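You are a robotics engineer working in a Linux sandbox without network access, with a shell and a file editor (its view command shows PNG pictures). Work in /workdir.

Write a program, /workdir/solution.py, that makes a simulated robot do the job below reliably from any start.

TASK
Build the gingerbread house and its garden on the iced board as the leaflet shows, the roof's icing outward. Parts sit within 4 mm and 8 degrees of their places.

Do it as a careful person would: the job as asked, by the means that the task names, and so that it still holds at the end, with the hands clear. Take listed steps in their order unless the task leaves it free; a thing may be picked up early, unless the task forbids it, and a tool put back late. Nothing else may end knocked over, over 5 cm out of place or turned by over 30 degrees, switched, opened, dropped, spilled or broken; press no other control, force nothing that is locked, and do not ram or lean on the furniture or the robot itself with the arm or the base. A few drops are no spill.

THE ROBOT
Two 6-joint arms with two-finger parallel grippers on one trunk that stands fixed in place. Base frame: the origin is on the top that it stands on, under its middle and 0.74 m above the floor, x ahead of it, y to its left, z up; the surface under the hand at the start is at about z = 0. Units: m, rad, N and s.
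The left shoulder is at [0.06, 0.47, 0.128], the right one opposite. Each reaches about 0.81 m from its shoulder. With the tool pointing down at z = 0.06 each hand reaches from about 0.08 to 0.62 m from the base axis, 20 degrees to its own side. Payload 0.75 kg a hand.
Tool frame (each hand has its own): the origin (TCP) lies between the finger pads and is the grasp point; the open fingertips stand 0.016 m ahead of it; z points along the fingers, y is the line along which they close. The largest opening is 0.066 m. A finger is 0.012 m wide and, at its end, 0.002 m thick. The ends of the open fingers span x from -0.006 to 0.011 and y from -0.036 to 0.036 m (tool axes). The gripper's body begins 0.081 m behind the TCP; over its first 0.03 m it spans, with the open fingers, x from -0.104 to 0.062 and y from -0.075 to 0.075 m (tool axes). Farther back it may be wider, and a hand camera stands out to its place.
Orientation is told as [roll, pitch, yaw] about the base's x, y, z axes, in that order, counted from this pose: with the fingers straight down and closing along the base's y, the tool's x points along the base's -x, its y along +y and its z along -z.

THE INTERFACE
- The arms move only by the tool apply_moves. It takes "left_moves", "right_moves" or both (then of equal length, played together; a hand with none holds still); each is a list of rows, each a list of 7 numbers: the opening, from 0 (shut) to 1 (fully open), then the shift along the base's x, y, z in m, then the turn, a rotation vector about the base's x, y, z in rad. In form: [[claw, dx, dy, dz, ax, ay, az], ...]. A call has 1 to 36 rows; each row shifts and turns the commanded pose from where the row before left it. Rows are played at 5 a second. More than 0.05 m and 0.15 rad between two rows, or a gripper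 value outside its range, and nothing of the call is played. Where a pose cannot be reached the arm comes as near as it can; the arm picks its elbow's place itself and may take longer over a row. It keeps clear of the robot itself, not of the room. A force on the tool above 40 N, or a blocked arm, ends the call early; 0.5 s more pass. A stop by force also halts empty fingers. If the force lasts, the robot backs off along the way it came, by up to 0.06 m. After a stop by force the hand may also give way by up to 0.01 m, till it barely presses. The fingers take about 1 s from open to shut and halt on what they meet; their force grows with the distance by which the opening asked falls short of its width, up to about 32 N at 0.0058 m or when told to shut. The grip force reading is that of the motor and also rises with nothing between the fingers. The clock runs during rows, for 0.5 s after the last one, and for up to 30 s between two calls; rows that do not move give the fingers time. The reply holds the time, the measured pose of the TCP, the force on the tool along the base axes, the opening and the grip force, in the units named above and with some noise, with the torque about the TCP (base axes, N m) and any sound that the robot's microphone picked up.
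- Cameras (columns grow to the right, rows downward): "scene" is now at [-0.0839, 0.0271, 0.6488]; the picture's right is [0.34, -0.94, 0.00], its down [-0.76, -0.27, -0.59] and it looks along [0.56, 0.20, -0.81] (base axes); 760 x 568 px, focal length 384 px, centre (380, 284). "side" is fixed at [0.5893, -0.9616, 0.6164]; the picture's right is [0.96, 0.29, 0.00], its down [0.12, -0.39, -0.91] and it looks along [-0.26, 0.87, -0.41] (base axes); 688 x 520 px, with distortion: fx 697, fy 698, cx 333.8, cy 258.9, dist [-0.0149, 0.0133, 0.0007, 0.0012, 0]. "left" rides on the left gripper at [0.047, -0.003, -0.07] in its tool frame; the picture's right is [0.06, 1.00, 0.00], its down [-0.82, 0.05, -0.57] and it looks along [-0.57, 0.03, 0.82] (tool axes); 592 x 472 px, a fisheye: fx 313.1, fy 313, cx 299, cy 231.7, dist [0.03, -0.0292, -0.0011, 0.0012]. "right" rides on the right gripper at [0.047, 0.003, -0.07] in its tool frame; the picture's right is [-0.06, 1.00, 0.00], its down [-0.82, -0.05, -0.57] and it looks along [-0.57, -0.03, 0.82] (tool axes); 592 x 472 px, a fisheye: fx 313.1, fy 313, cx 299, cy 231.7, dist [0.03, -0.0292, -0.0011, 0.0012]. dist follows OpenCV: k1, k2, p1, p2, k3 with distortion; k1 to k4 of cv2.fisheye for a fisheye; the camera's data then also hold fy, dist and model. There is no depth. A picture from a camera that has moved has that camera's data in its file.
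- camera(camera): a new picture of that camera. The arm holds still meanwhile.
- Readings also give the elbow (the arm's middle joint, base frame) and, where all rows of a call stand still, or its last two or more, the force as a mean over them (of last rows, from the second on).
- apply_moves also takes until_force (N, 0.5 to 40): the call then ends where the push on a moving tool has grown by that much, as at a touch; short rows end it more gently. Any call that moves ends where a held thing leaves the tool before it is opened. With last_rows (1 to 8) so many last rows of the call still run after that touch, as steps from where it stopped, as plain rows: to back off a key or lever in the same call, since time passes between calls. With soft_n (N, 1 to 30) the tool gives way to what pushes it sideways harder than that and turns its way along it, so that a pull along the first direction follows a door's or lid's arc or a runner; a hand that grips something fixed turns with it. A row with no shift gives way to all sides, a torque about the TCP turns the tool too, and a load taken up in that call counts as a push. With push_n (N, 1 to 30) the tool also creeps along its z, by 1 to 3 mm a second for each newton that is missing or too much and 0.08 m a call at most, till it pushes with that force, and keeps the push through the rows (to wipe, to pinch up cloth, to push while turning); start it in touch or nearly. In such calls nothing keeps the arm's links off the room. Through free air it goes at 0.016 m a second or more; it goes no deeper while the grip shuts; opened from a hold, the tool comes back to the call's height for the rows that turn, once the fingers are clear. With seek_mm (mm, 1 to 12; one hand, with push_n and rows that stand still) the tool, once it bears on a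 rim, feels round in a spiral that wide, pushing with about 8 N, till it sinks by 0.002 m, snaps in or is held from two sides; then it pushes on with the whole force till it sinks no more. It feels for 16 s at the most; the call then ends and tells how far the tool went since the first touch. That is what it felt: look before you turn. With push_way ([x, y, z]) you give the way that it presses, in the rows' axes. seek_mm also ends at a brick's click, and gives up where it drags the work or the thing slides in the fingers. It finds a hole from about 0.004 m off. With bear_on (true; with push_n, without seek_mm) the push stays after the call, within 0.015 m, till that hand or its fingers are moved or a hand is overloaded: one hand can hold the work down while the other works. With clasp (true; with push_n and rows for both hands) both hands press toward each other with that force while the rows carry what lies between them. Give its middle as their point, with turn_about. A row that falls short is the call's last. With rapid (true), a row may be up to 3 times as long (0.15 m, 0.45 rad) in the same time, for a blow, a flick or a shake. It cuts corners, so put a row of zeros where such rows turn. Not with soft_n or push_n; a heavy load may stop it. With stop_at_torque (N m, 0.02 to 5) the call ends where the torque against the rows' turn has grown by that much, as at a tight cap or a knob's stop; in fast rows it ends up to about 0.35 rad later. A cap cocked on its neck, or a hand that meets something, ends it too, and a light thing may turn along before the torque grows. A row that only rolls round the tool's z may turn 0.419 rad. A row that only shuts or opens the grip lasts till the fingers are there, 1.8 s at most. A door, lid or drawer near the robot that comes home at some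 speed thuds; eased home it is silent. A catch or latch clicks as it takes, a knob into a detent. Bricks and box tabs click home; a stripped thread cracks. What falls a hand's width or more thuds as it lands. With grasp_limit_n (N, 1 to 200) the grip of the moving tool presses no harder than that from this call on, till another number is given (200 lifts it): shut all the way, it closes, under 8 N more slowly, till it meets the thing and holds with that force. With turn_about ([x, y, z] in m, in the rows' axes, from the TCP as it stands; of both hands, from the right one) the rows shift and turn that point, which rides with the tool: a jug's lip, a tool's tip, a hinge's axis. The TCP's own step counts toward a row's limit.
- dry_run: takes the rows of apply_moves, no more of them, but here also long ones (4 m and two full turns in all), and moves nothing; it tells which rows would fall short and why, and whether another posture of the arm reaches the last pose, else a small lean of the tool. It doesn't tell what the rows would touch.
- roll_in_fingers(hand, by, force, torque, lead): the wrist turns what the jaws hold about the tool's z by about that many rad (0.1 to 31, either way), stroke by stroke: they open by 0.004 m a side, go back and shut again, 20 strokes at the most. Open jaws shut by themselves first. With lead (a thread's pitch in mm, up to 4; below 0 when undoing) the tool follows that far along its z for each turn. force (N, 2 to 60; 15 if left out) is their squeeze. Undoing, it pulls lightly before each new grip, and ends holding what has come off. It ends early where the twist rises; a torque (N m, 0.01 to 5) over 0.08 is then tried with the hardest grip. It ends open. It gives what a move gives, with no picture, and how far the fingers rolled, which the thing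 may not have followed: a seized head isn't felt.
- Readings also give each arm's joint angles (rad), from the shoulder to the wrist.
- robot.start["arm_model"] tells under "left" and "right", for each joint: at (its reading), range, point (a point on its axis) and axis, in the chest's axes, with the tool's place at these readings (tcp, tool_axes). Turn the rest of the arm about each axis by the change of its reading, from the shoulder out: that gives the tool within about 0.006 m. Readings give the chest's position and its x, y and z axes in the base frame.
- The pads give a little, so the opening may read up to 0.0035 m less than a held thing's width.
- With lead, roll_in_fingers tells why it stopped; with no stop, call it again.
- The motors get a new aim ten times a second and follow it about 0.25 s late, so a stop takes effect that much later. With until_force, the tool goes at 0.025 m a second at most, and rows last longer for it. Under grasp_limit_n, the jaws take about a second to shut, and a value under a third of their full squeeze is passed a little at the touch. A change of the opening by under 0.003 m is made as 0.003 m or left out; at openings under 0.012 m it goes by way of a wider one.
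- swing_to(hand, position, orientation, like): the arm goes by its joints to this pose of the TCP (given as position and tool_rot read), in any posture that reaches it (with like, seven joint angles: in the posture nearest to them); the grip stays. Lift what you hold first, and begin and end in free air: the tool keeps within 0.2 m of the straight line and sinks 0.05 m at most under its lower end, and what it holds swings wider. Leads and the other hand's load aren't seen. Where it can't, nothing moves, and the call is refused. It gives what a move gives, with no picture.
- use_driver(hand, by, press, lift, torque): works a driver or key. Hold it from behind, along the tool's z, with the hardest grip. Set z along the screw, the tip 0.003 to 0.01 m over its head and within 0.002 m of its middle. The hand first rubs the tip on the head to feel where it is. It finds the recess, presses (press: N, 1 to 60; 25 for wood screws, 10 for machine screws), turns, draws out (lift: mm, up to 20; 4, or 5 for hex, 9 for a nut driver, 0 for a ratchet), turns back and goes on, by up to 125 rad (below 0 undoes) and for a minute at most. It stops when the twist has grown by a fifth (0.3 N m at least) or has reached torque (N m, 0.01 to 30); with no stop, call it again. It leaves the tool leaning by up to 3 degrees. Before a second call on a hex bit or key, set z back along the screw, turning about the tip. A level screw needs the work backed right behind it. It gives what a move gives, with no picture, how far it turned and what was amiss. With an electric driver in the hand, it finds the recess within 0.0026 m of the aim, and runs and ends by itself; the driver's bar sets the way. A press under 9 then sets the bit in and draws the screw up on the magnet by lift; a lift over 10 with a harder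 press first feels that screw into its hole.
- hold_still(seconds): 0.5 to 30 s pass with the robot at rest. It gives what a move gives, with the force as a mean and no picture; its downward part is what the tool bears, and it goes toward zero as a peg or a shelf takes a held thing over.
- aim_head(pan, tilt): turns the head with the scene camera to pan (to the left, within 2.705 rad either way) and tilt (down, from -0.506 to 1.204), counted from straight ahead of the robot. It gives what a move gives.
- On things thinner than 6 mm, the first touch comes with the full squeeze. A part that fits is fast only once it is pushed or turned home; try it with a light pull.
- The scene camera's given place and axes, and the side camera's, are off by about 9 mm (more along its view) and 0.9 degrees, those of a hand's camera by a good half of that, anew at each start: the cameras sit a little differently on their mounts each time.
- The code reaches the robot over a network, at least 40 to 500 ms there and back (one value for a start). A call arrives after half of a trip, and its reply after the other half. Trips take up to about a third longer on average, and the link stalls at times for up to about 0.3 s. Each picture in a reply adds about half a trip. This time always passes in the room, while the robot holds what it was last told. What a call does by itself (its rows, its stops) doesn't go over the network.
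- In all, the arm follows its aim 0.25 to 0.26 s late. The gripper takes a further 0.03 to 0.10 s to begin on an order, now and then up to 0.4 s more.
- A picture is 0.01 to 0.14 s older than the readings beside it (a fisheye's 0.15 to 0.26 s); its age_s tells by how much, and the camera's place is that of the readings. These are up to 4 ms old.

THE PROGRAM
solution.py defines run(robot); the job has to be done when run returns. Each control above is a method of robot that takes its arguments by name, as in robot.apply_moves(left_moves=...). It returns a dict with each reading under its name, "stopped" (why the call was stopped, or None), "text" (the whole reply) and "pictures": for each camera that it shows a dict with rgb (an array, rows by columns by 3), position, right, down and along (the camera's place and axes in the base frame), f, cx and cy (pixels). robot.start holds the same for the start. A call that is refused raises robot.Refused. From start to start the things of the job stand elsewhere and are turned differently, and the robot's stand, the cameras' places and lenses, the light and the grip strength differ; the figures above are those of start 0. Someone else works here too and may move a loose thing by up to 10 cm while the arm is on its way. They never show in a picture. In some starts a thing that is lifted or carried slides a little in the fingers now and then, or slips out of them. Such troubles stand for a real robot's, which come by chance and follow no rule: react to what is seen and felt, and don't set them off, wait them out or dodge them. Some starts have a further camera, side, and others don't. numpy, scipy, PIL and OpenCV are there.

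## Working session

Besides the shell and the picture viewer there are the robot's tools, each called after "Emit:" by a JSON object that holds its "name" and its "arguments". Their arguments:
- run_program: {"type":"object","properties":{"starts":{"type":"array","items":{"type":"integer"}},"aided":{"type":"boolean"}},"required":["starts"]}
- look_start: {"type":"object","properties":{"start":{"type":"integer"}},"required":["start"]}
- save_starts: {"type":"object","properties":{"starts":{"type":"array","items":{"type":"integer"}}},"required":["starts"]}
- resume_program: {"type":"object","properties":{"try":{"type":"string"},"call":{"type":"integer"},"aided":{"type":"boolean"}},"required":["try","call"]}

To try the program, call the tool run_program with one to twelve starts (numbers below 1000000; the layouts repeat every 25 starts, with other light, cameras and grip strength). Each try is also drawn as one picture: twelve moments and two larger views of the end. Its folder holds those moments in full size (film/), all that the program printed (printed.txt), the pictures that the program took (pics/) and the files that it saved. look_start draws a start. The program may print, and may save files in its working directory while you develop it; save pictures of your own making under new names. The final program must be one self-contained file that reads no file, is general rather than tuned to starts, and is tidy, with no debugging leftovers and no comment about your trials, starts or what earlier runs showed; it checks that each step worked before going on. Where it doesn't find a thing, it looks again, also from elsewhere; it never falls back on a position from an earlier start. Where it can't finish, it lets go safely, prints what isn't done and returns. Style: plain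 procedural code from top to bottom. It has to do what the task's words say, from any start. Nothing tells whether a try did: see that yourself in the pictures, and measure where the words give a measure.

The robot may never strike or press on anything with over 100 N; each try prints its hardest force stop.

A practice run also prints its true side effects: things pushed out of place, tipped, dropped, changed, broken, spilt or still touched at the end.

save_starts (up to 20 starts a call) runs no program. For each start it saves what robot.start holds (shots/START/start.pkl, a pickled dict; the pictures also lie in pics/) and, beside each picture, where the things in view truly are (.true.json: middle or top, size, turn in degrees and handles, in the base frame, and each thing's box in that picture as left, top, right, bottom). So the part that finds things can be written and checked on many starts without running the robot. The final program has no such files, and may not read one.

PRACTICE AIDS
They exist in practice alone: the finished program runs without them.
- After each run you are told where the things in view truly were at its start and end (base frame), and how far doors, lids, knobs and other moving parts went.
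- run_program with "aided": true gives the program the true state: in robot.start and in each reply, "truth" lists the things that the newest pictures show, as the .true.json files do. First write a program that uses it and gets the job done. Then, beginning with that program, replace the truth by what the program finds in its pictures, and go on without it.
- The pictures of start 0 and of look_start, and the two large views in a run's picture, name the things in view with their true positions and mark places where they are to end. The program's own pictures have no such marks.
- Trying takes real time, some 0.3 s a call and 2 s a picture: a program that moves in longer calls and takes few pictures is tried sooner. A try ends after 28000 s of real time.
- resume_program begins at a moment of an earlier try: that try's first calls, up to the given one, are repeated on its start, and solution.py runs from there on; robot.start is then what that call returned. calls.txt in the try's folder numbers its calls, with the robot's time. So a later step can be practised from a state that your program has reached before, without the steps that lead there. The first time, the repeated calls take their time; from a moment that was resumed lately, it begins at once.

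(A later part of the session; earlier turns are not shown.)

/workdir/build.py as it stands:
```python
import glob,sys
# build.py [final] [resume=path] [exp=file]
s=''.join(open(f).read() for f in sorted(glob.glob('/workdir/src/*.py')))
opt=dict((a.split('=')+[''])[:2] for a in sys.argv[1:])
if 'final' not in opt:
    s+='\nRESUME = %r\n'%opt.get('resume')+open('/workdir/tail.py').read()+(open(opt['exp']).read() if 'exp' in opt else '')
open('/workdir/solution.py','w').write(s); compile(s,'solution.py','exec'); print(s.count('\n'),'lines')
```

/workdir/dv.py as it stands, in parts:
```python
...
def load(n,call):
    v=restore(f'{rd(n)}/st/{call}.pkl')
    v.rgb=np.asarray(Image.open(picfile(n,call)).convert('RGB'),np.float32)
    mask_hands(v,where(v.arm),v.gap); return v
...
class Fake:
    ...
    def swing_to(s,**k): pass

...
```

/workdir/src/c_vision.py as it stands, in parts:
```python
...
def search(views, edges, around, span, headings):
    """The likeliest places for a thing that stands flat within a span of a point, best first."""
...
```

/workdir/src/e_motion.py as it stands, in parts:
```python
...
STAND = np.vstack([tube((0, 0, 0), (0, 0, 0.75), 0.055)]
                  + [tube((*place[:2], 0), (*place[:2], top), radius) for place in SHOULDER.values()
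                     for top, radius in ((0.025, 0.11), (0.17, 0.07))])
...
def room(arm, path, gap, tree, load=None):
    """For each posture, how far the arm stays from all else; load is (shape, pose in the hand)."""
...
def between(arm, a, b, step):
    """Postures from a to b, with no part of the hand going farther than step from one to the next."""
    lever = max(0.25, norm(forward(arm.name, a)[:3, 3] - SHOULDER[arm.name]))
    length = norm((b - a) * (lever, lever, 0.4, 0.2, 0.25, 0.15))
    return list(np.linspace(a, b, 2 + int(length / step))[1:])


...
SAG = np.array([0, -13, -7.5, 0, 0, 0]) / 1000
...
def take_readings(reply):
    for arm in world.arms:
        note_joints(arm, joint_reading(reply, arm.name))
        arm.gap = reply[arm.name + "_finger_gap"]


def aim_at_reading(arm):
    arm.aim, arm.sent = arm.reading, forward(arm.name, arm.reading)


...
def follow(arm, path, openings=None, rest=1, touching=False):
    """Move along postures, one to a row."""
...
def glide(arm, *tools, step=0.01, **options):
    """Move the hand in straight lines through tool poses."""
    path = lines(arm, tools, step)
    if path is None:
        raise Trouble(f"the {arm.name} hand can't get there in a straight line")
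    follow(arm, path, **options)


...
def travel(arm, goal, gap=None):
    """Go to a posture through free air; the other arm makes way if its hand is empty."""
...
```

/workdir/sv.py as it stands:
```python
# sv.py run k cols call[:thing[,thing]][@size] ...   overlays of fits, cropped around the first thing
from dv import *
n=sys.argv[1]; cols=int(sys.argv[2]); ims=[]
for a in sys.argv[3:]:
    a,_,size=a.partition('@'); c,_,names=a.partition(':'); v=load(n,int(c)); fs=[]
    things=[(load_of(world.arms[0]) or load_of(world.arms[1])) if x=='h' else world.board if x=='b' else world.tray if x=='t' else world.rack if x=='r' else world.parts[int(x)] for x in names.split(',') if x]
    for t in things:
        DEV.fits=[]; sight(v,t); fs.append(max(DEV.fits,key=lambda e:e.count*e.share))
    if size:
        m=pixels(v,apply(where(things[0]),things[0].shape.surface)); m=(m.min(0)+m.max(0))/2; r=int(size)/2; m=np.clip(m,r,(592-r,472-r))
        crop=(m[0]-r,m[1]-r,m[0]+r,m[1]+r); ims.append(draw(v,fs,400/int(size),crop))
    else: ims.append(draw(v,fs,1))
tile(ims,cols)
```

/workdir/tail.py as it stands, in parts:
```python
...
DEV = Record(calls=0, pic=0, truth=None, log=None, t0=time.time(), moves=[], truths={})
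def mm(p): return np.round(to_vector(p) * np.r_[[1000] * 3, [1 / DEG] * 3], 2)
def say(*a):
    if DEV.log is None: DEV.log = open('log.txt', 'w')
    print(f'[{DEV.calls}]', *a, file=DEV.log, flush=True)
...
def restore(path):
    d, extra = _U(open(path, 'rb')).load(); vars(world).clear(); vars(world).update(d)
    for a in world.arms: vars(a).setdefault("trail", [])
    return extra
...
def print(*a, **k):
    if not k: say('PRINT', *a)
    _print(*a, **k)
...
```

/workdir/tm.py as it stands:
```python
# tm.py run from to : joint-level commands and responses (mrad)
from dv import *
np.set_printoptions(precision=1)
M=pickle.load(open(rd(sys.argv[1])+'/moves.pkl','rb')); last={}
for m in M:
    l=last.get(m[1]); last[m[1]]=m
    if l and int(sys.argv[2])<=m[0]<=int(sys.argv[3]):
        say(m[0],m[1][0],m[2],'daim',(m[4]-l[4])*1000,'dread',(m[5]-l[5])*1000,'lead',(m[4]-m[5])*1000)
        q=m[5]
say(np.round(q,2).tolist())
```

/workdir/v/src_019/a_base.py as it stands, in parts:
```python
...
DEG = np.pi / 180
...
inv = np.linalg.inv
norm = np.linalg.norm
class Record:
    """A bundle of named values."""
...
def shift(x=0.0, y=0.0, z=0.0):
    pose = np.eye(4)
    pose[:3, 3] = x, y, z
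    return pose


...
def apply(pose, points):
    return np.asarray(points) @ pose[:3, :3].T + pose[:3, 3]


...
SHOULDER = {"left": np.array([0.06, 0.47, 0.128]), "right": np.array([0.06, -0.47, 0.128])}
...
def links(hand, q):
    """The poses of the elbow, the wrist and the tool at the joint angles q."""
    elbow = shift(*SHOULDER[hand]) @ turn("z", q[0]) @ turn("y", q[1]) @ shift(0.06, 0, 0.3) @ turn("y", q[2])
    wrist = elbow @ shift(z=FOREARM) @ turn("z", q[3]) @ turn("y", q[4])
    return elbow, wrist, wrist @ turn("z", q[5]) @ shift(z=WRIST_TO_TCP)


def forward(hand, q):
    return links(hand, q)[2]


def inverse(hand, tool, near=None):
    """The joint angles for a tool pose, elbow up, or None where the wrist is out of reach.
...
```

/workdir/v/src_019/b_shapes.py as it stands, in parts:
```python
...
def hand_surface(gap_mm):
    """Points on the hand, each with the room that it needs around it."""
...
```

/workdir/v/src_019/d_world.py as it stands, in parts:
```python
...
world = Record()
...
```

View /workdir/v/a.png

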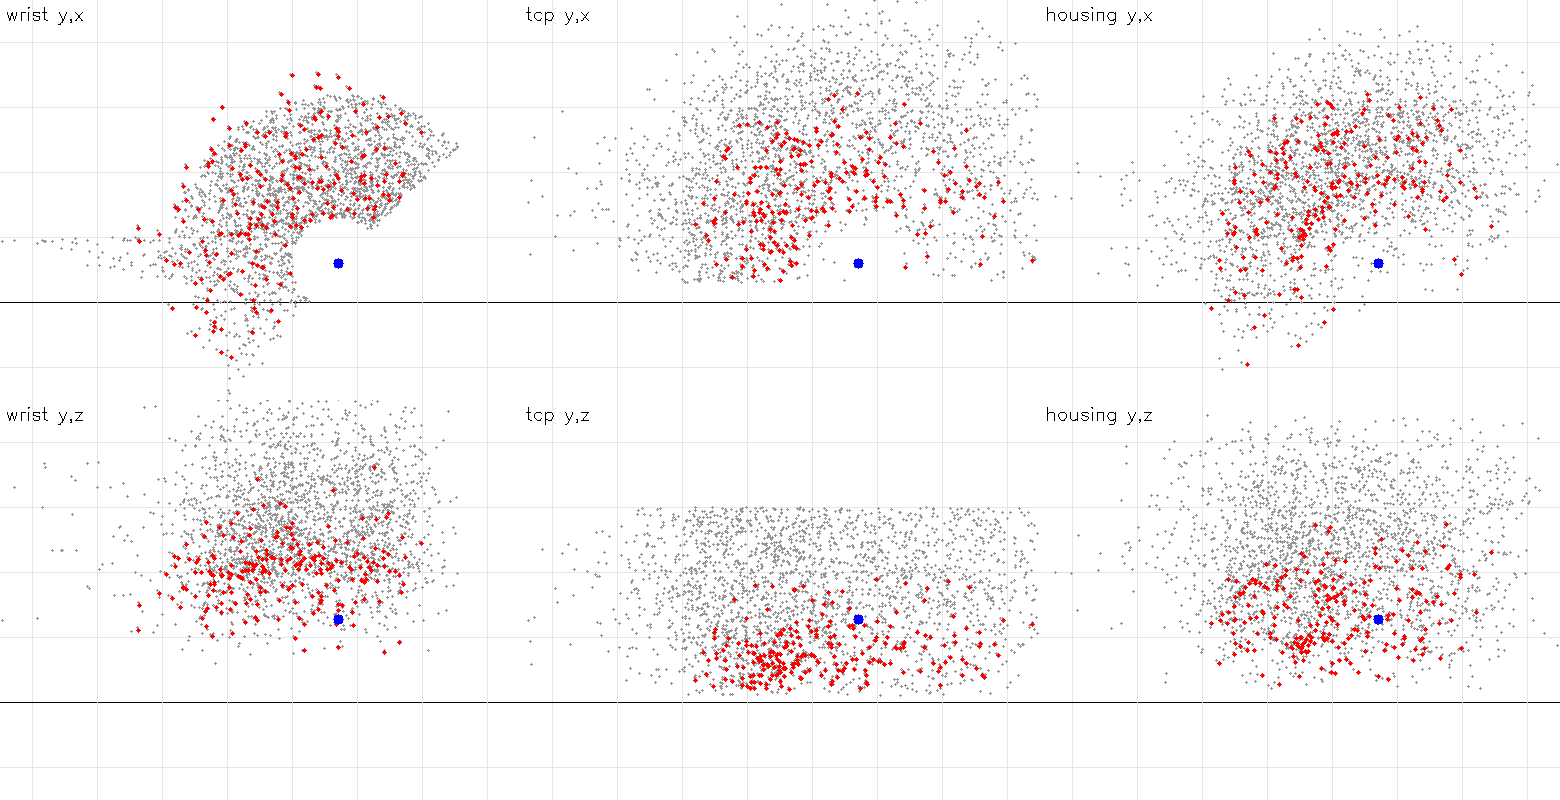

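```bash
cd /workdir && cat > tbody2.py <<'EOF'
from dv import *
np.set_printoptions(precision=0)
bad,good=pickle.load(open('body.pkl','rb'))
world.floor=0; world.side_wall=2
tree=cKDTree(STAND); P,N=hand_surface(66)
def feat(h,q):
    e,w,t=links(h,q); p=apply(t,P)-SHOULDER[h]*(1,1,0); r=norm(p[:,:2],axis=1); k=r.argmin()
    a=Record(name=h)
    return np.r_[room(a,[q],.066,tree)[0]*1000,r[k]*1000,p[k,2]*1000,P[k]*1000,q/DEG]
B=np.array([feat(*x) for x in bad]); G=np.array([feat(*x) for x in good])
say(len(B),np.histogram(B[:,0],[-50,-10,0,5,10,20,29,31])[0])
say('r',np.histogram(B[:,1],np.arange(40,260,20))[0],np.histogram(G[:,1],np.arange(40,260,20))[0])
for b in B[B[:,0]>0][np.argsort(B[B[:,0]>0][:,1])][::3]: say(b)
EOF
python3 tbody2.py
```

```text
[0] 229 [ 5 67 43 28 50 25 11]
[0] r [28 57 84 53  0  0  0  0  0  0] [152 289 363 387 273 227 192 142  99  71]
[0] [   2.   18.  245.   22.   75. -110.   -4.  -55.  149.   19.   91.  -82.]
[0] [   0.   41.  176.   22.  -75. -110.   45.  -48.  157.  -23.   65.   93.]
[0] [  1.  57. 188.  28. -63. -55.  23. -23. 148. -25.  95.  87.]
[0] [  2.  64.  98.  -2.  35.  15. -26.  -7. 141.  13. 103. 163.]
[0] [  0.  67. 171. -22. -75. -96. -98.  -5. 156.  59. 108.  39.]
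[0] [   0.   70.  104. -104.  -30.  -95.   15.  -14.  153.   42.   71.   91.]
[0] [   1.   72.  171.   28.   30. -165.  -27.  -45.  167.  -51.   31.    2.]
[0] [   2.   73.  122. -104.   30. -135.   14.  -10.  157.  -73.   99.  -72.]
[0] [   4.   75.  210.   28.   30. -165.   65.  -44.  160.   -6.   51.  -33.]
[0] [   1.   75.  122.  -22.   75. -110.   33.  -41.  162.   36.   42. -159.]
[0] [   3.   76.  107.   22.   75. -110.  -22.   17.  157.   60.   90. -148.]
[0] [   2.   78.  132.   22.   75.  -81.  -47.   -2.  154.   43.   78. -117.]
[0] [   3.   79.   89. -104.  -30.  -95.  -34.  -23.  157.   46.   58.   86.]
[0] [   7.   80.  144.   28.   63.  -55. -116.  -11.  147.   23.   83.  -92.]
[0] [   9.   83.  108.   22.   75. -110.    2.  -33.  164.   56.   41. -132.]
[0] [  18.   83.  184. -104.   30.  -95.    9.   -9.  144.    9.   74. -164.]
[0] [  10.   83.  114.  -22.   75. -110.   53.  -22.  161.  -50.   49.  -55.]
[0] [  12.   85.  116.  -22.  -60.  -42. -127.   -4.  146.   29.   87.   57.]
[0] [  11.   87.   73. -104.  -30. -108.  -74.  -15.  158.   59.   67.   65.]
[0] [ 13.  88. 171.  -7. -75. -81.  76. -24. 146.  -9.  72. 104.]
[0] [   8.   89.  131.  -22.  -75. -110.  -41.    2.  155.   57.   82.   45.]
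[0] [  15.   89.  152.  -22.   75. -110.   73.  -15.  159.  -65.   76.  -53.]
[0] [  20.   90.  186. -104.   30.  -95.  -69.   -8.  143.   -7.   79. -141.]
[0] [  14.   90.  105. -104.  -30.  -95.   12.   -5.  150.   55.   76.   89.]
[0] [ 14.  91. 135.  22.  75. -81. -36. -27. 151. -18.  60. -38.]
[0] [  14.   91.  111.   22.  -75. -110.   18.  -30.  160.  -27.   33.  112.]
[0] [   6.   91.  122.   15.  -49.  -16. -117.   -2.  142.   26.   93.   31.]
[0] [   2.   92.   85. -104.   30.  -95.    0.   -6.  151.  -43.   60.  -94.]
[0] [ 22.  92. 115.   9. -35.  15. -48.   2. 138. -15.  97.  67.]
[0] [   1.   93.  134. -104.   30.  -95.  -31.   13.  145.  -27.   87. -111.]
[0] [  12.   94.  110.    7.   75. -110.  -54.  -31.  161.    1.   26.  -90.]
[0] [  9.  94.  98.  22. -75. -81. -97. -14. 153.  33.  56.  27.]
[0] [  14.   96.  115.   22.  -75. -110.  129.  -16.  156.  -43.   50.  123.]
[0] [  22.   96.   95. -104.  -30. -135.  -29.   -8.  156.   76.   68.   73.]
[0] [  21.   96.   94. -104.  -30.  -95. -117.   -3.  149.   55.   94.   67.]
[0] [  22.   98.  174.  -22.  -75. -110.  -86.    3.  155.   72.  106.   49.]
[0] [ 18.  99. 139.  22. -75. -81.  72. -14. 147. -21.  65.  91.]
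[0] [ 26. 100. 111.   9.  35.  15.   0.  15. 135.  19. 101. -86.]
[0] [ 28. 100.  96.  -7. -41.   1. -41. -12. 141.  16.  84.  61.]
[0] [  26.  101.  115. -104.  -30.  -95.    6.    7.  145.   59.   91.   90.]
[0] [  19.  102.   83.   22.   75. -110.   22.   -1.  157.   66.   60. -153.]
[0] [  19.  104.   93.   22.   75. -110.  -21.  -22.  161.  -60.   47.   12.]
[0] [  16.  105.   60.   -2.   35.   15.   -7.    3.  136.    4.   83. -120.]
[0] [  10.  105.   76.   22.  -75. -110.  -18.  -11.  165.   87.   52.  -18.]
[0] [ 30. 105.  66.   9.  35.  15.   4.   1. 136.  -8.  85. -42.]
[0] [   1.  106.   67. -104.  -30. -135.   -7.    6.  153.   79.   63.   72.]
[0] [ 30. 106. 129.   9. -35.  15.  81.   9. 136. -20. 103.  70.]
[0] [  30.  107.  106.   62.   13. -100.   -9.    5.  154.   57.   87.  -94.]
[0] [  16.  107.   56.   -2.   35.   15.  -52.   -3.  139.   -4.   78. -106.]
[0] [ 30. 109. 150.  62. -13. -68. -53.   6. 142.  34. 102. -42.]
[0] [   3.  110.   80. -104.   30. -135.  -18.   -9.  156.  -80.   29.  -84.]
[0] [  26.  112.   84.   -2.   35.   15.  -14.   10.  132.   -9.   93. -101.]
[0] [   9.  118.   69.   28.  -30. -165.    0.   22.  165. -114.   89.  163.]
```

```bash
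cd /workdir && grep -H "held thing left\|slipped" runs/*/log.txt | cut -c1-160; cat > tsag.py <<'EOF'
from dv import *
S=[]
for d in sorted(glob.glob('runs/02[23]_*')):
    if '346' in d or '649' in d: continue
    for f in glob.glob(d+'/st/*.pkl')[::6]:
        restore(f); S+= [(a.sag-SAG)*1000 for a in world.arms]
S=np.array(S); say(len(S)); say(np.quantile(S,[0,.002,.02,.5,.98,.998,1],axis=0))
EOF
python3 tsag.py; ls runs/023_start1205/film; python3 sv.py 023_start1205 3 259:6@250 262:6@300 267:6@300
```

```text
runs/015_start17/log.txt:[388] PRINT pointed tree half: it slipped out of the fingers
runs/016_start28/log.txt:[1042] PRINT red lollipop: it slipped out of the fingers
runs/016_start30/log.txt:[1182] PRINT red lollipop: it slipped out of the fingers
runs/016_start31/log.txt:[1324] PRINT red lollipop: it slipped out of the fingers
runs/016_start32/log.txt:[1120] PRINT red lollipop: it slipped out of the fingers
runs/016_start36/log.txt:[1046] PRINT red lollipop: it slipped out of the fingers
runs/023_start1205/log.txt:[269] REPLY stopped in row 11 (left hand): the held thing left the tool; the commanded pose is now the measured one []
runs/023_start1205/log.txt:[269] PRINT candy stick: the left arm was stopped: stopped in row 11 (left hand): the held thing left the tool; the commanded pose is
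runs/023_start1205/log.txt:[270] PRINT candy stick: it slipped out of the fingers
[0] 1486
[0] [[-19.2 -29.9 -45.4 -38.3 -79.4 -65.2]
 [-13.1 -16.2 -23.6 -25.1 -56.9 -35. ]
 [ -6.6  -9.  -14.2 -11.5 -14.2 -14.5]
 [  0.1  -0.5  -0.7   0.8   0.2   0.1]
 [  5.8   9.6  17.   15.1   9.6  15.3]
 [  9.1  46.6  39.8  28.   16.1  52.6]
 [ 13.8  70.7  82.1  62.3  21.2  59.6]]
00_0s.png
01_48s.png
02_108s.png
03_163s.png
04_253s.png
05_353s.png
06_550s.png
07_760s.png
08_991s.png
09_1169s.png
10_1372s.png
11_1564s.png
[0]   sight 259l candy stick ok 71/0.59s7 71/0.59s7 71/0.59s7 71/0.60s7 [ 3.2  2.1 -1.6 -0.3  0.4  0.2] eye-17,4,-27
[0]   sight 262l candy stick ok 91/0.76s5 [ 1.7  0.2 -1.4 -0.2  0.4  0. ] eye-8,0,-6
[0]   sight 267l candy stick ok 82/0.68s1 82/0.68s1 83/0.69s1 83/0.69s1 [ 0.2  0.2 -0.1 -0.1  0.1  0. ] eye-5,0,-4
```

View /workdir/v/a.png

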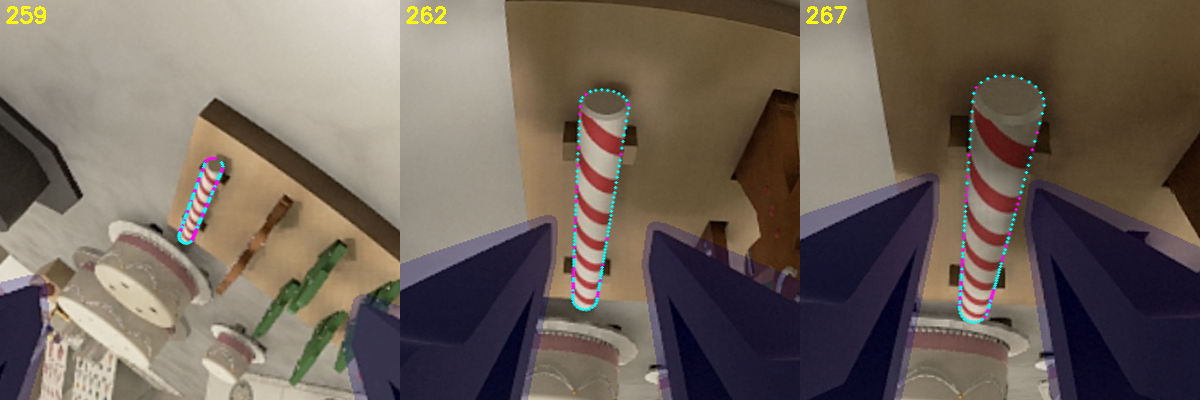

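```bash
cd /workdir && cat > tmoved.py <<'EOF'
import glob,re,sys,numpy as np
for d in sorted(glob.glob(f'runs/{sys.argv[1]}*')):
    o=[];on=False
    for l in open(d+'/log.txt'):
        if 'surveyed' in l: on=True
        m=re.search(r'sight (\d+)(\w) ([a-z ]+) ok .*\[([-\d. ]+)\]',l)
        if on and m:
            v=np.array(m[4].split(),float)
            if np.linalg.norm(v[:3])>float(sys.argv[2]) or np.linalg.norm(v[3:])>float(sys.argv[3]): o.append(f'{m[1]}{m[2]} {m[3][:9]} {np.linalg.norm(v[:3]):.0f}mm {np.linalg.norm(v[3:]):.0f}d')
    print(d[9:],'; '.join(o))
EOF
python3 tmoved.py 023 11 5; grep -n -B12 "isn't where it was" runs/023_start649/log.txt | cut -c1-170; python3 tm.py 023_start1205 268 270
```

```text
start1205 616r red lolli 14mm 13d
start1306 586l fence 2mm 6d; 715l red lolli 7mm 7d
start138 
start1407 
start1510 
start1614 644r red lolli 4mm 6d
start1718 
start244 639r red lolli 6mm 5d
start346 671l yellow lo 7mm 6d
start447 
start548 
start649 680l red lolli 2mm 6d; 801r red lolli 5mm 5d
343-[183]   sight 183l board ok 103/0.91s0 [ 0.6  0.1  0.1  0.  -0.1  0. ] 
344-[183]   sight 183l window gable ok 72/0.89s1 [ 0.2  0.5 -0.2  0.6  0.2 -0.6] eye-3,0,21
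345-[184]   sight 184r board ok 182/0.82s1 182/0.82s1 182/0.82s1 182/0.82s1 [-0.1  0.2 -0.   0.   0.  -0. ] 
346-[184]   sight 184r window gable ok 74/0.90s4 [ 0.1 -0.2 -0.2 -0.3 -0.3  0.2] eye-17,-10,23
347-[184] RESULT window gable  [-0.2  0.1 -0.3] 0.5 true 
348-[184] === CK 184 take roof panel left grip [  0.8   0.   72.    0.  180.    0. ] cost 0.3 t 709
349-[185] travel left [353.2 448.3 233.7] err [-1.1  1.4  0.7 -0.1 -0.2 -0. ] cpu 0.1
350-[186]   sight 186l rack ok 362/0.81s2 [ 1.4  0.3 -0.5 -0.  -0.2  0.1] 
351-[186]   sight 186l roof panel ok 72/0.64s0 87/0.81s21 72/0.64s0 72/0.64s0 [ 1.4 -0.3 -0.3 -3.9  0.1  0. ] eye7,9,28
352-[188] travel left [298.9 461.8 118.5] err [ 0.1 -0.3 -0.5  0.   0.  -0. ] cpu 0.1
353-[189]   sight 189l rack NO 91/0.49s-1 91/0.49s-1 91/0.49s-1 91/0.49s-1 
354-[189]   sight 189l roof panel NO 47/0.60s48 eye-3,0,17
355:[189] PRINT roof panel: it isn't where it was
[0] 268 l 2 daim [0. 0. 0. 0. 0. 0.] dread [ 0.2 -4.1 15.   5.2 -9.1 -4.7] lead [ -4.  -36.1  -9.4   3.1   2.8   1.4]
[0] 269 l 12 daim [   0.   -13.4 -261.5  -25.   297.1   46. ] dread [  -4.2  -44.7 -192.7  -24.2  241.6   40.6] lead [  0.2  -4.7 -78.2   2.3  58.3   6.8]
[0] 270 l 28 daim [  235.2  -848.   1129.8   411.5    86.4 -1150.8] dread [  220.4  -839.6  1024.5   432.    169.  -1144.9] lead [ 15.  -13.1  27.1 -18.1 -24.3   0.9]
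[0] [-1.18, -0.03, 1.77, 0.58, 1.23, -1.36]
```

```bash
cd /workdir && ./lg 023_start1205 556 632 150 | grep -v "tray ok\|board ok" | tail -62; python3 tm.py 023_start1205 560 600 | awk 'length>0' | cut -c1-170 | tail -22
```

```text
[586] sight 586l red lollipop ok 27/0.75s4 30/0.86s15 [-1.3 -0.6 3.5 -0.9 0.1 0.4] eye-10,-12,13
[588] travel left [384.3 78 257.1] err [0.8 0.7 0.1 -0.2 0.3 -0.2] cpu 0.1
[589] sight 589l red lollipop ok 19/0.95s-1 20/1.00s4 [-2 -0.8 -1.2 -0.1 0.3 0.1] eye-4,0,16
[590] glide l err [0.2 4.3 2.8 -0.2 0.2 -0.1] F [-5.6, 6.2, -1.3]
[591] glide l err [-0.8 -0.7 -1.2 -0.1 -0.3 0 ] F [0.7, -0.9, -6.3]
[592] glide l err [1.6 1.3 -0.3 -0.1 0.1 -0.1] F [-7.2, 8.7, -2.5]
[593] glide l err [-0.2 0.3 1.1 -0.1 -0.1 -0.4] F [-7.0, 7.7, -4.6]
[594] sight 594l red lollipop ok 20/0.91s3 [0.8 0.2 -0.4 0 -0.3 0 ] eye-4,0,13
[597] closed 0.02 9.3
[601] glide r err [0.3 0.3 0.9 0.1 -0.1 0.1] F [9.2, 12.0, 3.0]
[602] travel right [300.8 -302.2 270.8] err [-0.8 -2.2 -0.8 0.8 -0.4 0.7] cpu 0.1
[602] === CK 602 set_down red lollipop left q [-0.9 -0.2 2.3 0 1 -2.6] t 1949
[605] travel left [216.9 274.6 102.5] err [-1.1 0.4 -2.9 -0.3 0.3 0 ] cpu 0.4
[606] travel right [194.3 138.8 153.5] err [0.3 -0.7 -0.3 0.3 0.5 -0.2] cpu 0.0
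[607] sight 607r red lollipop NO 24/0.59s-1 24/0.59s-1 24/0.59s-1 24/0.59s-1 eye-18,8,15
[608] travel right [187.7 185.2 127.1] err [4.6 1.6 -0.5 -0.3 0.2 0.1] cpu 0.0
[609] sight 609r red lollipop ok 30/0.77s4 28/0.74s5 29/0.76s5 27/0.73s5 [-1.2 2.8 0.1 1.4 3.1 0.1] eye-15,9,9
[610] travel right [215 103.2 208.8] err [3.9 3 -0.9 -0.3 0.6 -0.8] cpu 0.0
[611] sight 611r red lollipop ok 31/0.76s3 31/0.76s4 31/0.76s3 29/0.72s4 [0.9 -1.1 -0.5 -1.1 -0.7 -0.1] eye-21,3,23
[612] glide l err [1 0.3 -1.7 -0.3 0 0 ] F [-4.0, 5.9, -0.5]
[613] glide l err [-0.2 -0.9 -1 -0.1 -0.1 -0.1] F [-4.7, 5.1, -2.5]
[614] sight 614l red lollipop NO 16/0.37s-1 eye-5,0,13
[615] glide l err [1.3 1.4 -0.5 -0.1 -0.2 0 ] F [0.9, 0.0, 5.0]
[616] sight 616r board NO 140/0.60s-1 140/0.60s-1 140/0.60s-1 140/0.60s-1 
[616] sight 616r red lollipop ok 11/0.35s-1 10/0.32s-1 8/0.27s-1 30/0.97s338 [0.3 -13.5 1.4 -13 -1.1 -0.9] eye-20,3,26
[617] glide l err [-0.2 -1.3 -0.6 -0.2 0.1 0.1] F [-5.3, 4.4, -1.5]
[618] glide l err [0.9 -0.1 0.6 0.5 -0.4 0.1] F [-4.7, 5.5, -1.4]
[619] glide l err [1.1 -0.5 -0.7 0.1 -0.4 0 ] F [6.5, -6.2, 0.5]
[620] glide l* err [0.1 0.5 -0.2 -0.1 -0.1 0.4] F [1.6, -0.4, 4.5]
[621] glide l* err [-0.3 0.4 1.9 -0.1 -0.1 0.4] F [1.3, 1.7, 14.4]
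[622] sight 622r board NO 135/0.59s-1 135/0.59s-1 135/0.59s-1 135/0.59s-1 
[622] sight 622r red lollipop ok 20/0.91s3 [3.4 0.2 -3.5 -0.6 -0.7 -0.1] eye-20,3,27
[622] INSERT red lollipop True [3.2 0.3 -1.7 -0.8 -0.8 0.2]
[624] glide l err [2.1 0.6 -0.4 0.2 0.3 0 ] F [-0.4, 0.5, -7.6]
[625] sight 625l red lollipop ok 43/0.93s2 [0.9 0.6 0.2 -0.5 0.7 -0.1] eye-5,-2,16
[626] sight 626r board NO 135/0.59s-1 135/0.59s-1 135/0.59s-1 135/0.59s-1 
[626] sight 626r red lollipop ok 49/0.96s3 [-0.1 -0.3 0.8 0.2 -0.1 0 ] eye-21,3,27
[626] RESULT red lollipop [-1.1 -0.7 0.8] 0.7 true 
[626] === INSPECT
[627] travel left [248 353.8 97.9] err [-2.8 -3.1 1.2 0.6 -0.1 -0.7] cpu 0.1
[628] sight 628l red lollipop ok 67/0.91s8 [0.8 0.1 0.2 0.1 -0.5 0 ] eye11,-11,11
[628] sight 628l side wall NO 13/1.00s-1 13/0.93s-1 13/0.93s-1 13/0.93s-1 eye0,-19,11
[628] sight 628l side wall NO 0/0.00s-1 0/0.00s-1 0/0.00s-1 0/0.00s-1 eye0,28,11
[628] sight 628l door gable NO 0/0.00s-1 0/0.00s-1 0/0.00s-1 0/0.00s-1 eye23,-5,10
[628] sight 628l roof panel ok 38/0.95s3 [-0.1 -0.4 0.2 0 -0.1 -0.1] eye-1,-15,-9
[628] sight 628l roof panel NO 0/0.00s-1 0/0.00s-1 0/0.00s-1 0/0.00s-1 eye0,18,23
[628] sight 628l pointed tree half NO 0/0.00s-1 0/0.00s-1 0/0.00s-1 0/0.00s-1 eye-1,-12,10
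[628] sight 628l pointed tree half NO 0/0.00s-1 0/0.00s-1 0/0.00s-1 0/0.00s-1 eye1,34,10
[628] sight 628l gingerbread man ok 60/0.91s2 [-1 -0.2 -0.6 0.1 -0.3 -0.3] eye-17,11,11
[628] sight 628l fence ok 24/0.96s2 [-0.1 -0.2 0.2 -0.3 0.2 0 ] eye29,-11,11
[628] sight 628l yellow lollipop NO 0/0.00s-1 0/0.00s-1 0/0.00s-1 0/0.00s-1 eye17,-33,11
[629] travel left [244.5 209.1 265.4] err [0.7 -2.2 -0.2 -0.1 -0.3 -0.6] cpu 0.1
[630] sight 630l board NO 129/0.60s-1 129/0.60s-1 129/0.60s-1 129/0.60s-1 
[630] sight 630l yellow lollipop ok 47/0.96s1 [0.2 -1.8 -1.2 -0.2 0.1 0 ] eye12,-16,34
[631] travel left [193.2 162.2 312.5] err [4.3 -0.7 1 0 0.5 0.6] cpu 0.0
[632] sight 632l yellow lollipop ok 56/0.97s2 [0.5 0 -0.1 -0.1 -0.2 0 ] eye16,-5,37
[632] sight 632l door gable ok 51/0.69s15 61/0.84s87 60/0.82s89 60/0.82s91 [3.7 0.2 2.6 -0.9 -0.5 0.1] eye3,13,37
[632] sight 632l window gable NO 14/0.88s-1 11/0.85s-1 11/0.85s-1 11/0.85s-1 eye-3,-22,37
[632] sight 632l roof panel ok 66/0.88s1 [0 0.1 -0.1 0.1 0 0 ] eye-18,-14,28
[632] sight 632l lower tree half NO 0/0.00s-1 0/0.00s-1 0/0.00s-1 0/0.00s-1 eye7,-16,37
[632] sight 632l lower tree half ok 24/0.77s3 22/0.73s5 22/0.73s5 23/0.74s7 [-0.1 0.1 0.3 0 0 0.1] eye-14,-16,38
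[632] sight 632l pointed tree half NO 19/0.90s-1 19/0.90s-1 19/0.90s-1 17/0.94s-1 eye-17,13,37
[0] 575 l 3 daim [  2.6  31.9  26.7  -9.7 -33.2 -13.2] dread [ -0.3  -0.3  33.8  -8.5 -36.   -3.9] lead [  4.1 -13.6  30.6  -9.4 -36.9   4.5]
[0] 576 l 3 daim [  2.9   2.1 -18.9  -1.2   7.7  -6. ] dread [ 3.7  5.5 -5.9 -1.7  1.1 -6. ] lead [  3.4 -17.   17.6  -8.9 -30.3   4.5]
[0] 577 l 3 daim [ -2.  -34.6  -1.2   0.    1.7   0. ] dread [ -0.5 -15.2  -1.3  -0.1  -2.1  -7.2] lead [  1.9 -36.5  17.6  -8.8 -26.5  11.7]
[0] 578 l 5 daim [ -6.5  62.5  46.5  -1.  -61.4   7.9] dread [  1.6  29.1  30.9  -2.1 -55.5   7.7] lead [ -6.2  -3.1  33.3  -7.8 -32.4  11.9]
[0] 580 l 6 daim [ 12.  -61.6 -59.9  -0.   86.2  -9.5] dread [  4.7 -18.6 -48.7  -2.4  88.   -1.1] lead [  1.1 -46.   22.   -5.4 -34.2   3.5]
[0] 581 l 14 daim [ 317.5 -540.4  566.   152.8  337.6  882.3] dread [ 321.3 -559.1  566.1  153.4  319.   884.1] lead [ -2.7 -27.3  22.   -6.  -15.6   1.7]
[0] 582 r 15 daim [ 255.8 -243.2   60.8 -965.4 -697.   707.3] dread [ 252.7 -222.8   79.4 -938.3 -703.8  688.6] lead [  4.3 -31.8 -13.1 -20.3   5.3  17.6]
[0] 583 l 10 daim [ -42.7  305.2 -200.3 -591.7 -633.3 -231.9] dread [ -42.6  287.6 -184.4 -579.8 -625.4 -246.4] lead [ -2.8  -9.6   6.1 -17.9 -23.4  16.2]
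[0] 585 l 23 daim [ 268.5  676.5 -769.7 -601.4  780.8 2306.6] dread [ 262.8  667.4 -753.2 -613.1  749.6 2300.1] lead [  3.   -0.5 -10.4  -6.2   7.7  22.7]
[0] 587 l 29 daim [ -280.9  -700.    843.3   583.2  -991.6 -1546.1] dread [ -283.2  -673.8   816.    605.7  -972.4 -1552.7] lead [  5.3 -26.8  16.9 -28.7 -11.5  29.3]
[0] 588 l 5 daim [ -73.6  -38.4  117.3   43.2 -127.3 -191.4] dread [ -73.6  -38.5  115.5   47.3 -120.4 -198.3] lead [  5.3 -26.6  18.6 -32.8 -18.4  36.2]
[0] 590 l 4 daim [-13.   47.3 -19.1  -9.9 -22.   14.2] dread [ -7.8  25.6  -1.  -12.9 -24.4  18.5] lead [  0.2  -4.9   0.6 -29.8 -15.9  31.9]
[0] 591 l 3 daim [ -5.1 -31.4  -5.4   8.9   4.5 -13.6] dread [ -6.3  -8.8  -6.9  16.8   1.6 -21. ] lead [  1.4 -27.6   2.1 -37.7 -13.1  39.3]
[0] 592 l 5 daim [-18.6  85.4 -25.4  -9.2 -40.2   5.5] dread [-18.9  57.7 -17.6  -9.9 -38.8   4.4] lead [  1.6   0.1  -5.7 -37.1 -14.4  40.4]
[0] 593 l 3 daim [  0.    4.1 -10.4   6.    6.   -3.8] dread [ -1.6   6.6 -11.1   7.8   0.3 -10.5] lead [  3.2  -2.5  -5.  -38.9  -8.8  47.1]
[0] 595 l 2 daim [0. 0. 0. 0. 0. 0.] dread [-0.6 -0.1 -0.9  2.  -0.9 -0.9] lead [  3.9  -2.4  -4.1 -40.9  -7.9  48. ]
[0] 596 r 2 daim [0. 0. 0. 0. 0. 0.] dread [ 1.5 -9.4  4.  -9.7 -0.5  5.9] lead [  2.7 -22.4 -17.1 -10.6   5.8  11.6]
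[0] 597 l 2 daim [0. 0. 0. 0. 0. 0.] dread [ 1.5  4.8 -7.  -5.6  9.3  6.6] lead [  2.4  -7.2   2.9 -35.3 -17.2  41.4]
[0] 598 r 3 daim [0. 0. 0. 0. 0. 0.] dread [ 2.9 -1.4 -0.2 -7.6 -0.1  7.1] lead [ -0.2 -21.  -16.9  -3.    5.9   4.5]
[0] 599 l 2 daim [0. 0. 0. 0. 0. 0.] dread [-0.3  0.1 -0.1 -1.6 -3.4  3.9] lead [  2.7  -7.3   2.9 -33.7 -13.7  37.5]
[0] 600 r 2 daim [0. 0. 0. 0. 0. 0.] dread [ 0.7 -0.9  0.5 -2.6 -1.5  2.5] lead [ -0.9 -20.2 -17.4  -0.4   7.3   2. ]
[0] [0.91, 0.34, 1.3, 0.32, 0.71, 2.2]
```

```bash
cd /workdir && ./lg 023_start1205 552 580 150 | grep -v "tray ok\|board ok" | head -42; python3 tm.py 023_start1205 556 572 | cut -c1-170 | tail -12
```

```text
[552] travel right [468.2 -191.7 95.5] err [-1.9 0.8 1.6 -0.2 0 0.1] cpu 0.1
[553] sight 553r red lollipop ok 66/0.89s10 [-2.3 0.3 -1.4 -0.6 2.5 0 ] eye-14,2,10
[554] travel right [465.2 -200.7 52.9] err [-0.8 -4.2 -2.3 0.5 -0.1 0.3] cpu 0.0
[555] sight 555r red lollipop ok 62/0.84s4 [-0.1 -0.6 -1.1 -0.2 0.7 0 ] eye-11,0,9
[556] glide r err [0.4 0.5 -1 -0.1 -0.3 0.3] F [13.3, 8.4, -1.0]
[557] glide r err [0.2 -0.3 0 0 -0.3 0.1] F [1.9, 1.5, 4.2]
[558] sight 558r red lollipop ok 55/0.83s3 [0.4 -0.2 -0.4 -0.2 0.3 0 ] eye-8,0,10
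[559] closed 0.0203 25.5
[560] === CK 560 hand_over red lollipop grip [0 0 57 0 180 0] t 1790
[562] travel right [283.3 -22.2 231.6] err [1.2 2.7 1.2 0.2 0.4 -0.6] cpu 0.1
[564] PRINT red lollipop: the left arm didn't follow
[564] === CK 564 hand_over red lollipop grip [0 0 57 180 0 0] t 1821
[567] travel right [352.5 6.2 207.4] err [2.8 -0.3 0.2 0 -0.6 0 ] cpu 0.2
[568] travel left [343.4 41.7 209.7] err [15.1 17 46.3 -3.2 6.1 1.7] cpu 0.1
[569] sight 569l red lollipop ok 34/0.92s2 [2 1.8 0.3 0.3 -1.8 -0.4] eye6,2,14
[570] travel left [303.8 -3.5 256.4] err [-1.4 -3.6 1.5 0.7 0.2 1.2] cpu 0.1
[571] sight 571l red lollipop ok 30/0.83s1 [-0.1 0.6 -0.5 0.1 -0.1 0.1] eye2,12,14
[573] travel left [345.6 31.6 239.2] err [-0.6 1.2 0.5 -0.2 -0.1 0.1] cpu 0.1
[574] sight 574l red lollipop ok 20/1.00s2 [-1 -0.5 -0.2 0.2 -0.2 0.9] eye4,0,16
[575] glide l err [1.2 1.2 1.1 -0.1 0 0.5] F [2.1, -2.0, 5.7]
[576] glide l err [-0.6 0.3 2.1 -0.2 0 -0.1] F [-9.1, 11.2, -6.2]
[577] glide l err [0.8 -1.7 -6.2 0.9 0 -0.3] F [7.3, -10.3, 1.9]
[578] glide l err [-3.4 -1.8 -5.8 0.7 -0.1 -0.4] F [0.7, 0.9, 9.7]
[579] sight 579l red lollipop ok 22/0.96s4 [0.3 0 0.2 0.4 -0.3 -0.3] eye4,0,14
[580] glide l err [2.8 1.9 6.9 -1.1 0.3 0.3] F [0.5, -0.9, -6.4]
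[580] PRINT red lollipop: the fingers didn't get around it
[580] === CK 580 hand_over red lollipop grip [0 0 57 0 180 0] t 1890
[0] 560 r 12 daim [   0.  -132.  -177.     5.4  284.   -13.3] dread [  -1.  -114.6 -157.7   -2.   281.1   -8.8] lead [ -0.9 -28.5 -21.7   8.3   7.8  -8.4]
[0] 561 r 36 daim [ 357.4 -377.6  372.2  575.2 -592.2 3430.9] dread [ 291.7 -309.2  292.   493.2 -481.3 2833.3] lead [  64.8  -96.9   58.5   90.4 -103.   589.2]
[0] 562 r 9 daim [0. 0. 0. 0. 0. 0.] dread [  59.9  -66.6   64.4   95.3 -102.2  572.1] lead [  4.9 -30.3  -5.9  -5.   -0.8  17.1]
[0] 563 l 36 daim [-1105.8   453.8  -353.2  1319.9 -1171.7   821.6] dread [-1075.6   463.6  -350.9  1149.5 -1148.2  1047.1] lead [ -15.8    6.8   32.3  156.5  -24.9 -164.
[0] 564 l 1 daim [0. 0. 0. 0. 0. 0.] dread [ 0.1  0.2  0.8  1.9 -0.6 -1. ] lead [ -15.8    6.6   31.5  154.6  -24.3 -163.2]
[0] 565 r 36 daim [-272.   510.2 -407.4  683.9  538.1 -733.5] dread [ -273.5   290.3  -270.8  -474.3   456.3 -2654.8] lead [   6.4  189.6 -142.5 1153.2   80.9 1938.4]
[0] 566 r 36 daim [0. 0. 0. 0. 0. 0.] dread [ -16.   149.1 -204.1  833.   138.7 1404.2] lead [ 22.4  40.5  61.6 320.3 -57.8 534.2]
[0] 567 r 13 daim [0. 0. 0. 0. 0. 0.] dread [ 21.3  51.9  56.1 313.5 -56.3 535.3] lead [  1.1 -11.4   5.5   6.8  -1.4  -1.2]
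[0] 568 l 28 daim [  246.8   378.6  -711.2  -410.6   880.8 -1259.5] dread [  226.7   390.8  -678.6  -245.2   870.9 -1432.8] lead [  4.3  -5.6  -1.1 -10.8 -14.3  10.1]
[0] 570 l 17 daim [-364.   270.8 -497.6  722.7  465.  -481.7] dread [-359.4  277.8 -516.5  708.1  461.1 -456. ] lead [ -0.4 -12.5  17.8   3.8 -10.5 -15.6]
[0] 572 l 24 daim [ 374.9 -226.   192.5 -772.1 -218.4 -619.6] dread [ 373.  -190.9  168.4 -762.7 -190.2 -650.8] lead [  1.5 -47.6  41.9  -5.7 -38.8  15.6]
[0] [-0.96, 0.39, 0.91, -0.1, 1.48, -1.51]
```

```bash
cd /workdir && cat > exp4.py <<'EOF'
def survey(): pass
def build(): pass
def experiment():
    world.floor=0; arm=world.arms[0]; R=world.robot
    travel(arm.other,arm.other.home); travel(arm,arm.home)
    def rep(tag,r=None):
        if r: take_readings(r); say(tag,r['stopped'],[l for l in r['text'].split('\n') if ':' not in l[:22] or 'reach' in l][:4])
        say('   reading-sent',mm(inv(arm.sent)@forward('left',arm.reading)),'q',np.round(arm.reading,2).tolist())
    bad=np.array([-1.67,-0.0,2.78,0.99,1.17,-2.65])
    up=inverse('left',shift(z=.1)@forward('left',bad),bad)
    for mode in ('keep','swing','swing2'):
        arm.sag=SAG
        follow(arm,between(arm,arm.q,up,.03)); rep('up')
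        try: glide(arm,forward('left',bad),step=.005)
        except Trouble as t: rep(str(t),DEV.reply)
        r=R.apply_moves(left_moves=[[1,0,0,0,0,0,0]]*2); rep('still',r)
        if mode=='swing':
            try: r=R.swing_to(hand='left',position=r['left_position'],orientation=r['left_tool_rot'],like=r['left_joint angles']); rep('swing',r)
            except R.Refused as e: say('refused',e)
        if mode=='swing2':
            try: r=R.swing_to(hand='left',position=list(np.add(r['left_position'],(0,0,.015))),orientation=r['left_tool_rot'],like=r['left_joint angles']); arm.sent=shift(z=.015)@arm.sent; rep('swing',r)
            except R.Refused as e: say('refused',e)
        try: glide(arm,forward('left',up),step=.004)
        except Trouble as t: rep(str(t),DEV.reply)
        rep('lifted'); say((arm.sag-SAG)*1000)
        try: follow(arm,between(arm,arm.q,arm.home,.03)); rep('home');  say((arm.sag-SAG)*1000)
        except Trouble as t: rep(str(t),DEV.reply)
        r=R.hold_still(seconds=.5); take_readings(r); aim_at_reading(arm)
        r=R.swing_to(hand='left',position=r['left_position'],orientation=r['left_tool_rot'],like=r['left_joint angles']); rep('resync',r)
EOF
python3 build.py exp=exp4.py
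```

```text
2194 lines
```

Emit:
{"name": "run_program", "arguments": {"starts": [0], "aided": true}}

```text
start 0: the program ran to its end; ended at 80 s after 29 calls; force stops 0; side effects: none; picture: runs/025_start0/film.png
truly, at the start (base frame, m): iced house board middle [0.227, 0.148, 0.008], turned 93.0 degrees; gingerbread side wall middle [0.245, 0.432, 0.048], turned -83.0 degrees; gingerbread roof panel middle [0.325, 0.442, 0.05], turned -83.0 degrees; gingerbread door gable middle [0.404, 0.452, 0.07], turned -83.0 degrees; lower tree half middle [0.341, -0.083, 0.042], turned -91.0 degrees; pointed tree half middle [0.386, -0.083, 0.051], turned -91.0 degrees; gingerbread side wall middle [0.285, 0.437, 0.048], turned -83.0 degrees; gingerbread roof panel middle [0.364, 0.447, 0.05], turned -83.0 degrees; gingerbread window gable middle [0.444, 0.458, 0.07], turned -83.0 degrees; lower tree half middle [0.34, -0.167, 0.042], turned -91.0 degrees; pointed tree half middle [0.385, -0.167, 0.051], turned -91.0 degrees; gingerbread man middle [0.296, -0.08, 0.047], turned -91.0 degrees; gingerbread fence middle [0.295, -0.16, 0.034], turned -91.0 degrees; lollipop middle [0.382, 0.071, 0.009], turned 118.0 degrees; lollipop middle [0.494, -0.142, 0.009], turned 35.0 degrees; striped candy stick middle [0.246, -0.124, 0.03], turned -91.0 degrees
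truly, at the end (base frame, m): iced house board middle [0.227, 0.148, 0.008], turned 93.0 degrees; gingerbread side wall middle [0.245, 0.432, 0.048], turned -83.0 degrees; gingerbread roof panel middle [0.325, 0.442, 0.05], turned -83.0 degrees; gingerbread door gable middle [0.404, 0.452, 0.07], turned -83.0 degrees; lower tree half middle [0.341, -0.083, 0.042], turned -91.0 degrees; pointed tree half middle [0.386, -0.083, 0.051], turned -91.0 degrees; gingerbread side wall middle [0.285, 0.437, 0.048], turned -83.0 degrees; gingerbread roof panel middle [0.364, 0.447, 0.05], turned -83.0 degrees; gingerbread window gable middle [0.444, 0.458, 0.07], turned -83.0 degrees; lower tree half middle [0.34, -0.167, 0.042], turned -91.0 degrees; pointed tree half middle [0.385, -0.167, 0.051], turned -91.0 degrees; gingerbread man middle [0.296, -0.08, 0.047], turned -91.0 degrees; gingerbread fence middle [0.295, -0.16, 0.034], turned -91.0 degrees; lollipop middle [0.382, 0.071, 0.009], turned 118.0 degrees; lollipop middle [0.494, -0.142, 0.009], turned 35.0 degrees; striped candy stick middle [0.246, -0.124, 0.03], turned -91.0 degrees
Not done: side wall, side wall, door gable, window gable, roof panel, roof panel, candy stick, lower tree half, lower tree half, pointed tree half, pointed tree half, gingerbread man, fence, yellow lollipop, red lollipop
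calls 29 real 53 cpu 1 sim 77.1
```

```bash
cd /workdir && cut -c1-330 runs/025_start0/log.txt | grep -v "REPLY\|RESULT"
```

```text
[3] travel left [302.  298.8 273.6] err [-2.  -1.2 -3.6 -0.   0.  -0.1] cpu 0.0
[4] travel right [ 299.6 -300.1  269.6] err [ 0.4 -0.1  0.4 -0.1  0.  -0.2] cpu 0.0
[4] PRINT Not done: side wall, side wall, door gable, window gable, roof panel, roof panel, candy stick, lower tree half, lower tree half, pointed tree half, pointed tree half, gingerbread man, fence, yellow lollipop, red lollipop
[5] travel right [ 300.6 -299.7  270.7] err [-0.6  0.3 -0.7  0.1  0.2  0.1] cpu 0.0
[6] travel left [299.1 300.4 267.6] err [ 0.9  0.4  2.4  0.1  0.  -0. ] cpu 0.0
[7]    reading-sent [ 2.3  0.7  0.3 -0.8  0.1  0.5] q [-1.67, -0.44, 2.64, 0.87, 1.52, -2.18]
[8] the left arm was stopped: out of reach None ["left hand out of reach, approached as far as the arm can: row 14 (row 14: the arm would meet the robot's body; short by 0.004 m and 0.0 rad)", "left joints allow a turn about the tool's z of: [1.745, 0.0]"]
[8]    reading-sent [ 0.  0. -0.  0.  0.  0.] q [-1.67, -0.21, 2.74, 0.92, 1.3, -2.44]
[9] still None ["left joints allow a turn about the tool's z of: [1.745, 0.0]"]
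[9]    reading-sent [-0.   0.2  0.1 -0.  -0.   0.1] q [-1.67, -0.21, 2.74, 0.92, 1.3, -2.44]
[10]    glide l err [-1.   2.5  1.8  0.4 -0.2  0.4] F [1.7, -0.2, -5.5]
[10]    reading-sent [ 1.5  4.   3.3 -0.4 -0.3  0.9] q [-1.67, -0.47, 2.66, 0.89, 1.52, -2.16]
[10] [ 0.7 28.9 -6.7 -0.5  0.8 -7.9]
[11]    reading-sent [ 0.2  0.2  2.5 -0.5  0.1  0. ] q [-0.62, -0.19, 1.65, 0.0, 1.69, -0.62]
[11] [ 2.5  0.8  4.8 -4.5  1.1  0.4]
[13] resync None []
[13]    reading-sent [-0.  -0.3  1.  -0.   0.1  0. ] q [-0.62, -0.18, 1.65, 0.0, 1.69, -0.62]
[14]    reading-sent [ 0.7  0.7  1.2 -0.8  0.1  0.4] q [-1.66, -0.45, 2.64, 0.88, 1.52, -2.17]
[15] the left arm was stopped: out of reach None ["left hand out of reach, approached as far as the arm can: row 15 (row 15: the arm would meet the robot's body; short by 0.004 m and 0.0 rad)", "left joints allow a turn about the tool's z of: [1.745, 0.0]"]
[15]    reading-sent [ 0.  0.  0.  0. -0.  0.] q [-1.67, -0.21, 2.75, 0.92, 1.3, -2.45]
[16] still None ["left joints allow a turn about the tool's z of: [1.745, 0.0]"]
[16]    reading-sent [ 0.1  0.1  0.1 -0.  -0.   0.1] q [-1.67, -0.21, 2.75, 0.92, 1.3, -2.45]
[17] swing None []
[17]    reading-sent [ 0.2  0.4  0.1 -0.  -0.   0.1] q [-1.67, -0.21, 2.75, 0.92, 1.3, -2.45]
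[18]    glide l err [ 1.4  1.6  1.4 -0.1 -0.1  0.2] F [2.0, -1.5, -6.3]
[18]    reading-sent [ 2.7  2.9  3.4 -0.7 -0.2  0.7] q [-1.67, -0.45, 2.66, 0.88, 1.52, -2.18]
[18] [-6.   3.3 -2.1  3.   4.1 -0.5]
[19]    reading-sent [ 2.2 -0.7  4.4 -0.8  0.3  0.1] q [-0.63, -0.21, 1.66, 0.01, 1.69, -0.62]
[19] [ 9.9  0.9 -2.3 -6.3  1.9  7.4]
[21] resync None []
[21]    reading-sent [-0.1 -0.3  1.2 -0.1  0.2  0. ] q [-0.63, -0.2, 1.66, 0.01, 1.69, -0.62]
[22]    reading-sent [ 1.2  0.9  0.3 -0.6 -0.1  0.5] q [-1.67, -0.45, 2.65, 0.88, 1.52, -2.18]
[23] the left arm was stopped: out of reach None ["left hand out of reach, approached as far as the arm can: row 15 (row 15: the arm would meet the robot's body; short by 0.005 m and 0.0 rad)", "left joints allow a turn about the tool's z of: [1.745, 0.0]"]
[23]    reading-sent [ 0.  0. -0. -0.  0. -0.] q [-1.66, -0.21, 2.75, 0.92, 1.3, -2.45]
[24] still None ["left joints allow a turn about the tool's z of: [1.745, 0.0]"]
[24]    reading-sent [ 0.1  0.2  0.1 -0.  -0.   0.1] q [-1.66, -0.21, 2.75, 0.92, 1.3, -2.44]
[25] swing None []
[25]    reading-sent [ 2.9  2.8  3.  -0.4 -0.1  0.9] q [-1.66, -0.26, 2.74, 0.9, 1.35, -2.38]
[26]    glide l err [2.3 1.1 1.8 0.1 0.3 0.2] F [1.7, -0.2, -5.3]
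[26]    reading-sent [ 3.8  3.   3.3 -0.5 -0.   0.7] q [-1.67, -0.45, 2.66, 0.88, 1.51, -2.18]
[26] [ 1.5  6.7 -4.5  5.7  6.6  1.9]
[27]    reading-sent [ 1.   2.4  5.4 -0.8  0.6  0. ] q [-0.61, -0.21, 1.66, 0.01, 1.7, -0.61]
[27] [-2.9  1.4 -6.  -3.5  1.1 -4.6]
[29] resync None []
[29]    reading-sent [-0.1 -0.4  0.7 -0.   0.1  0. ] q [-0.61, -0.2, 1.66, 0.01, 1.7, -0.61]
[29] PRINT calls 29 real 53 cpu 1 sim 77.1
```

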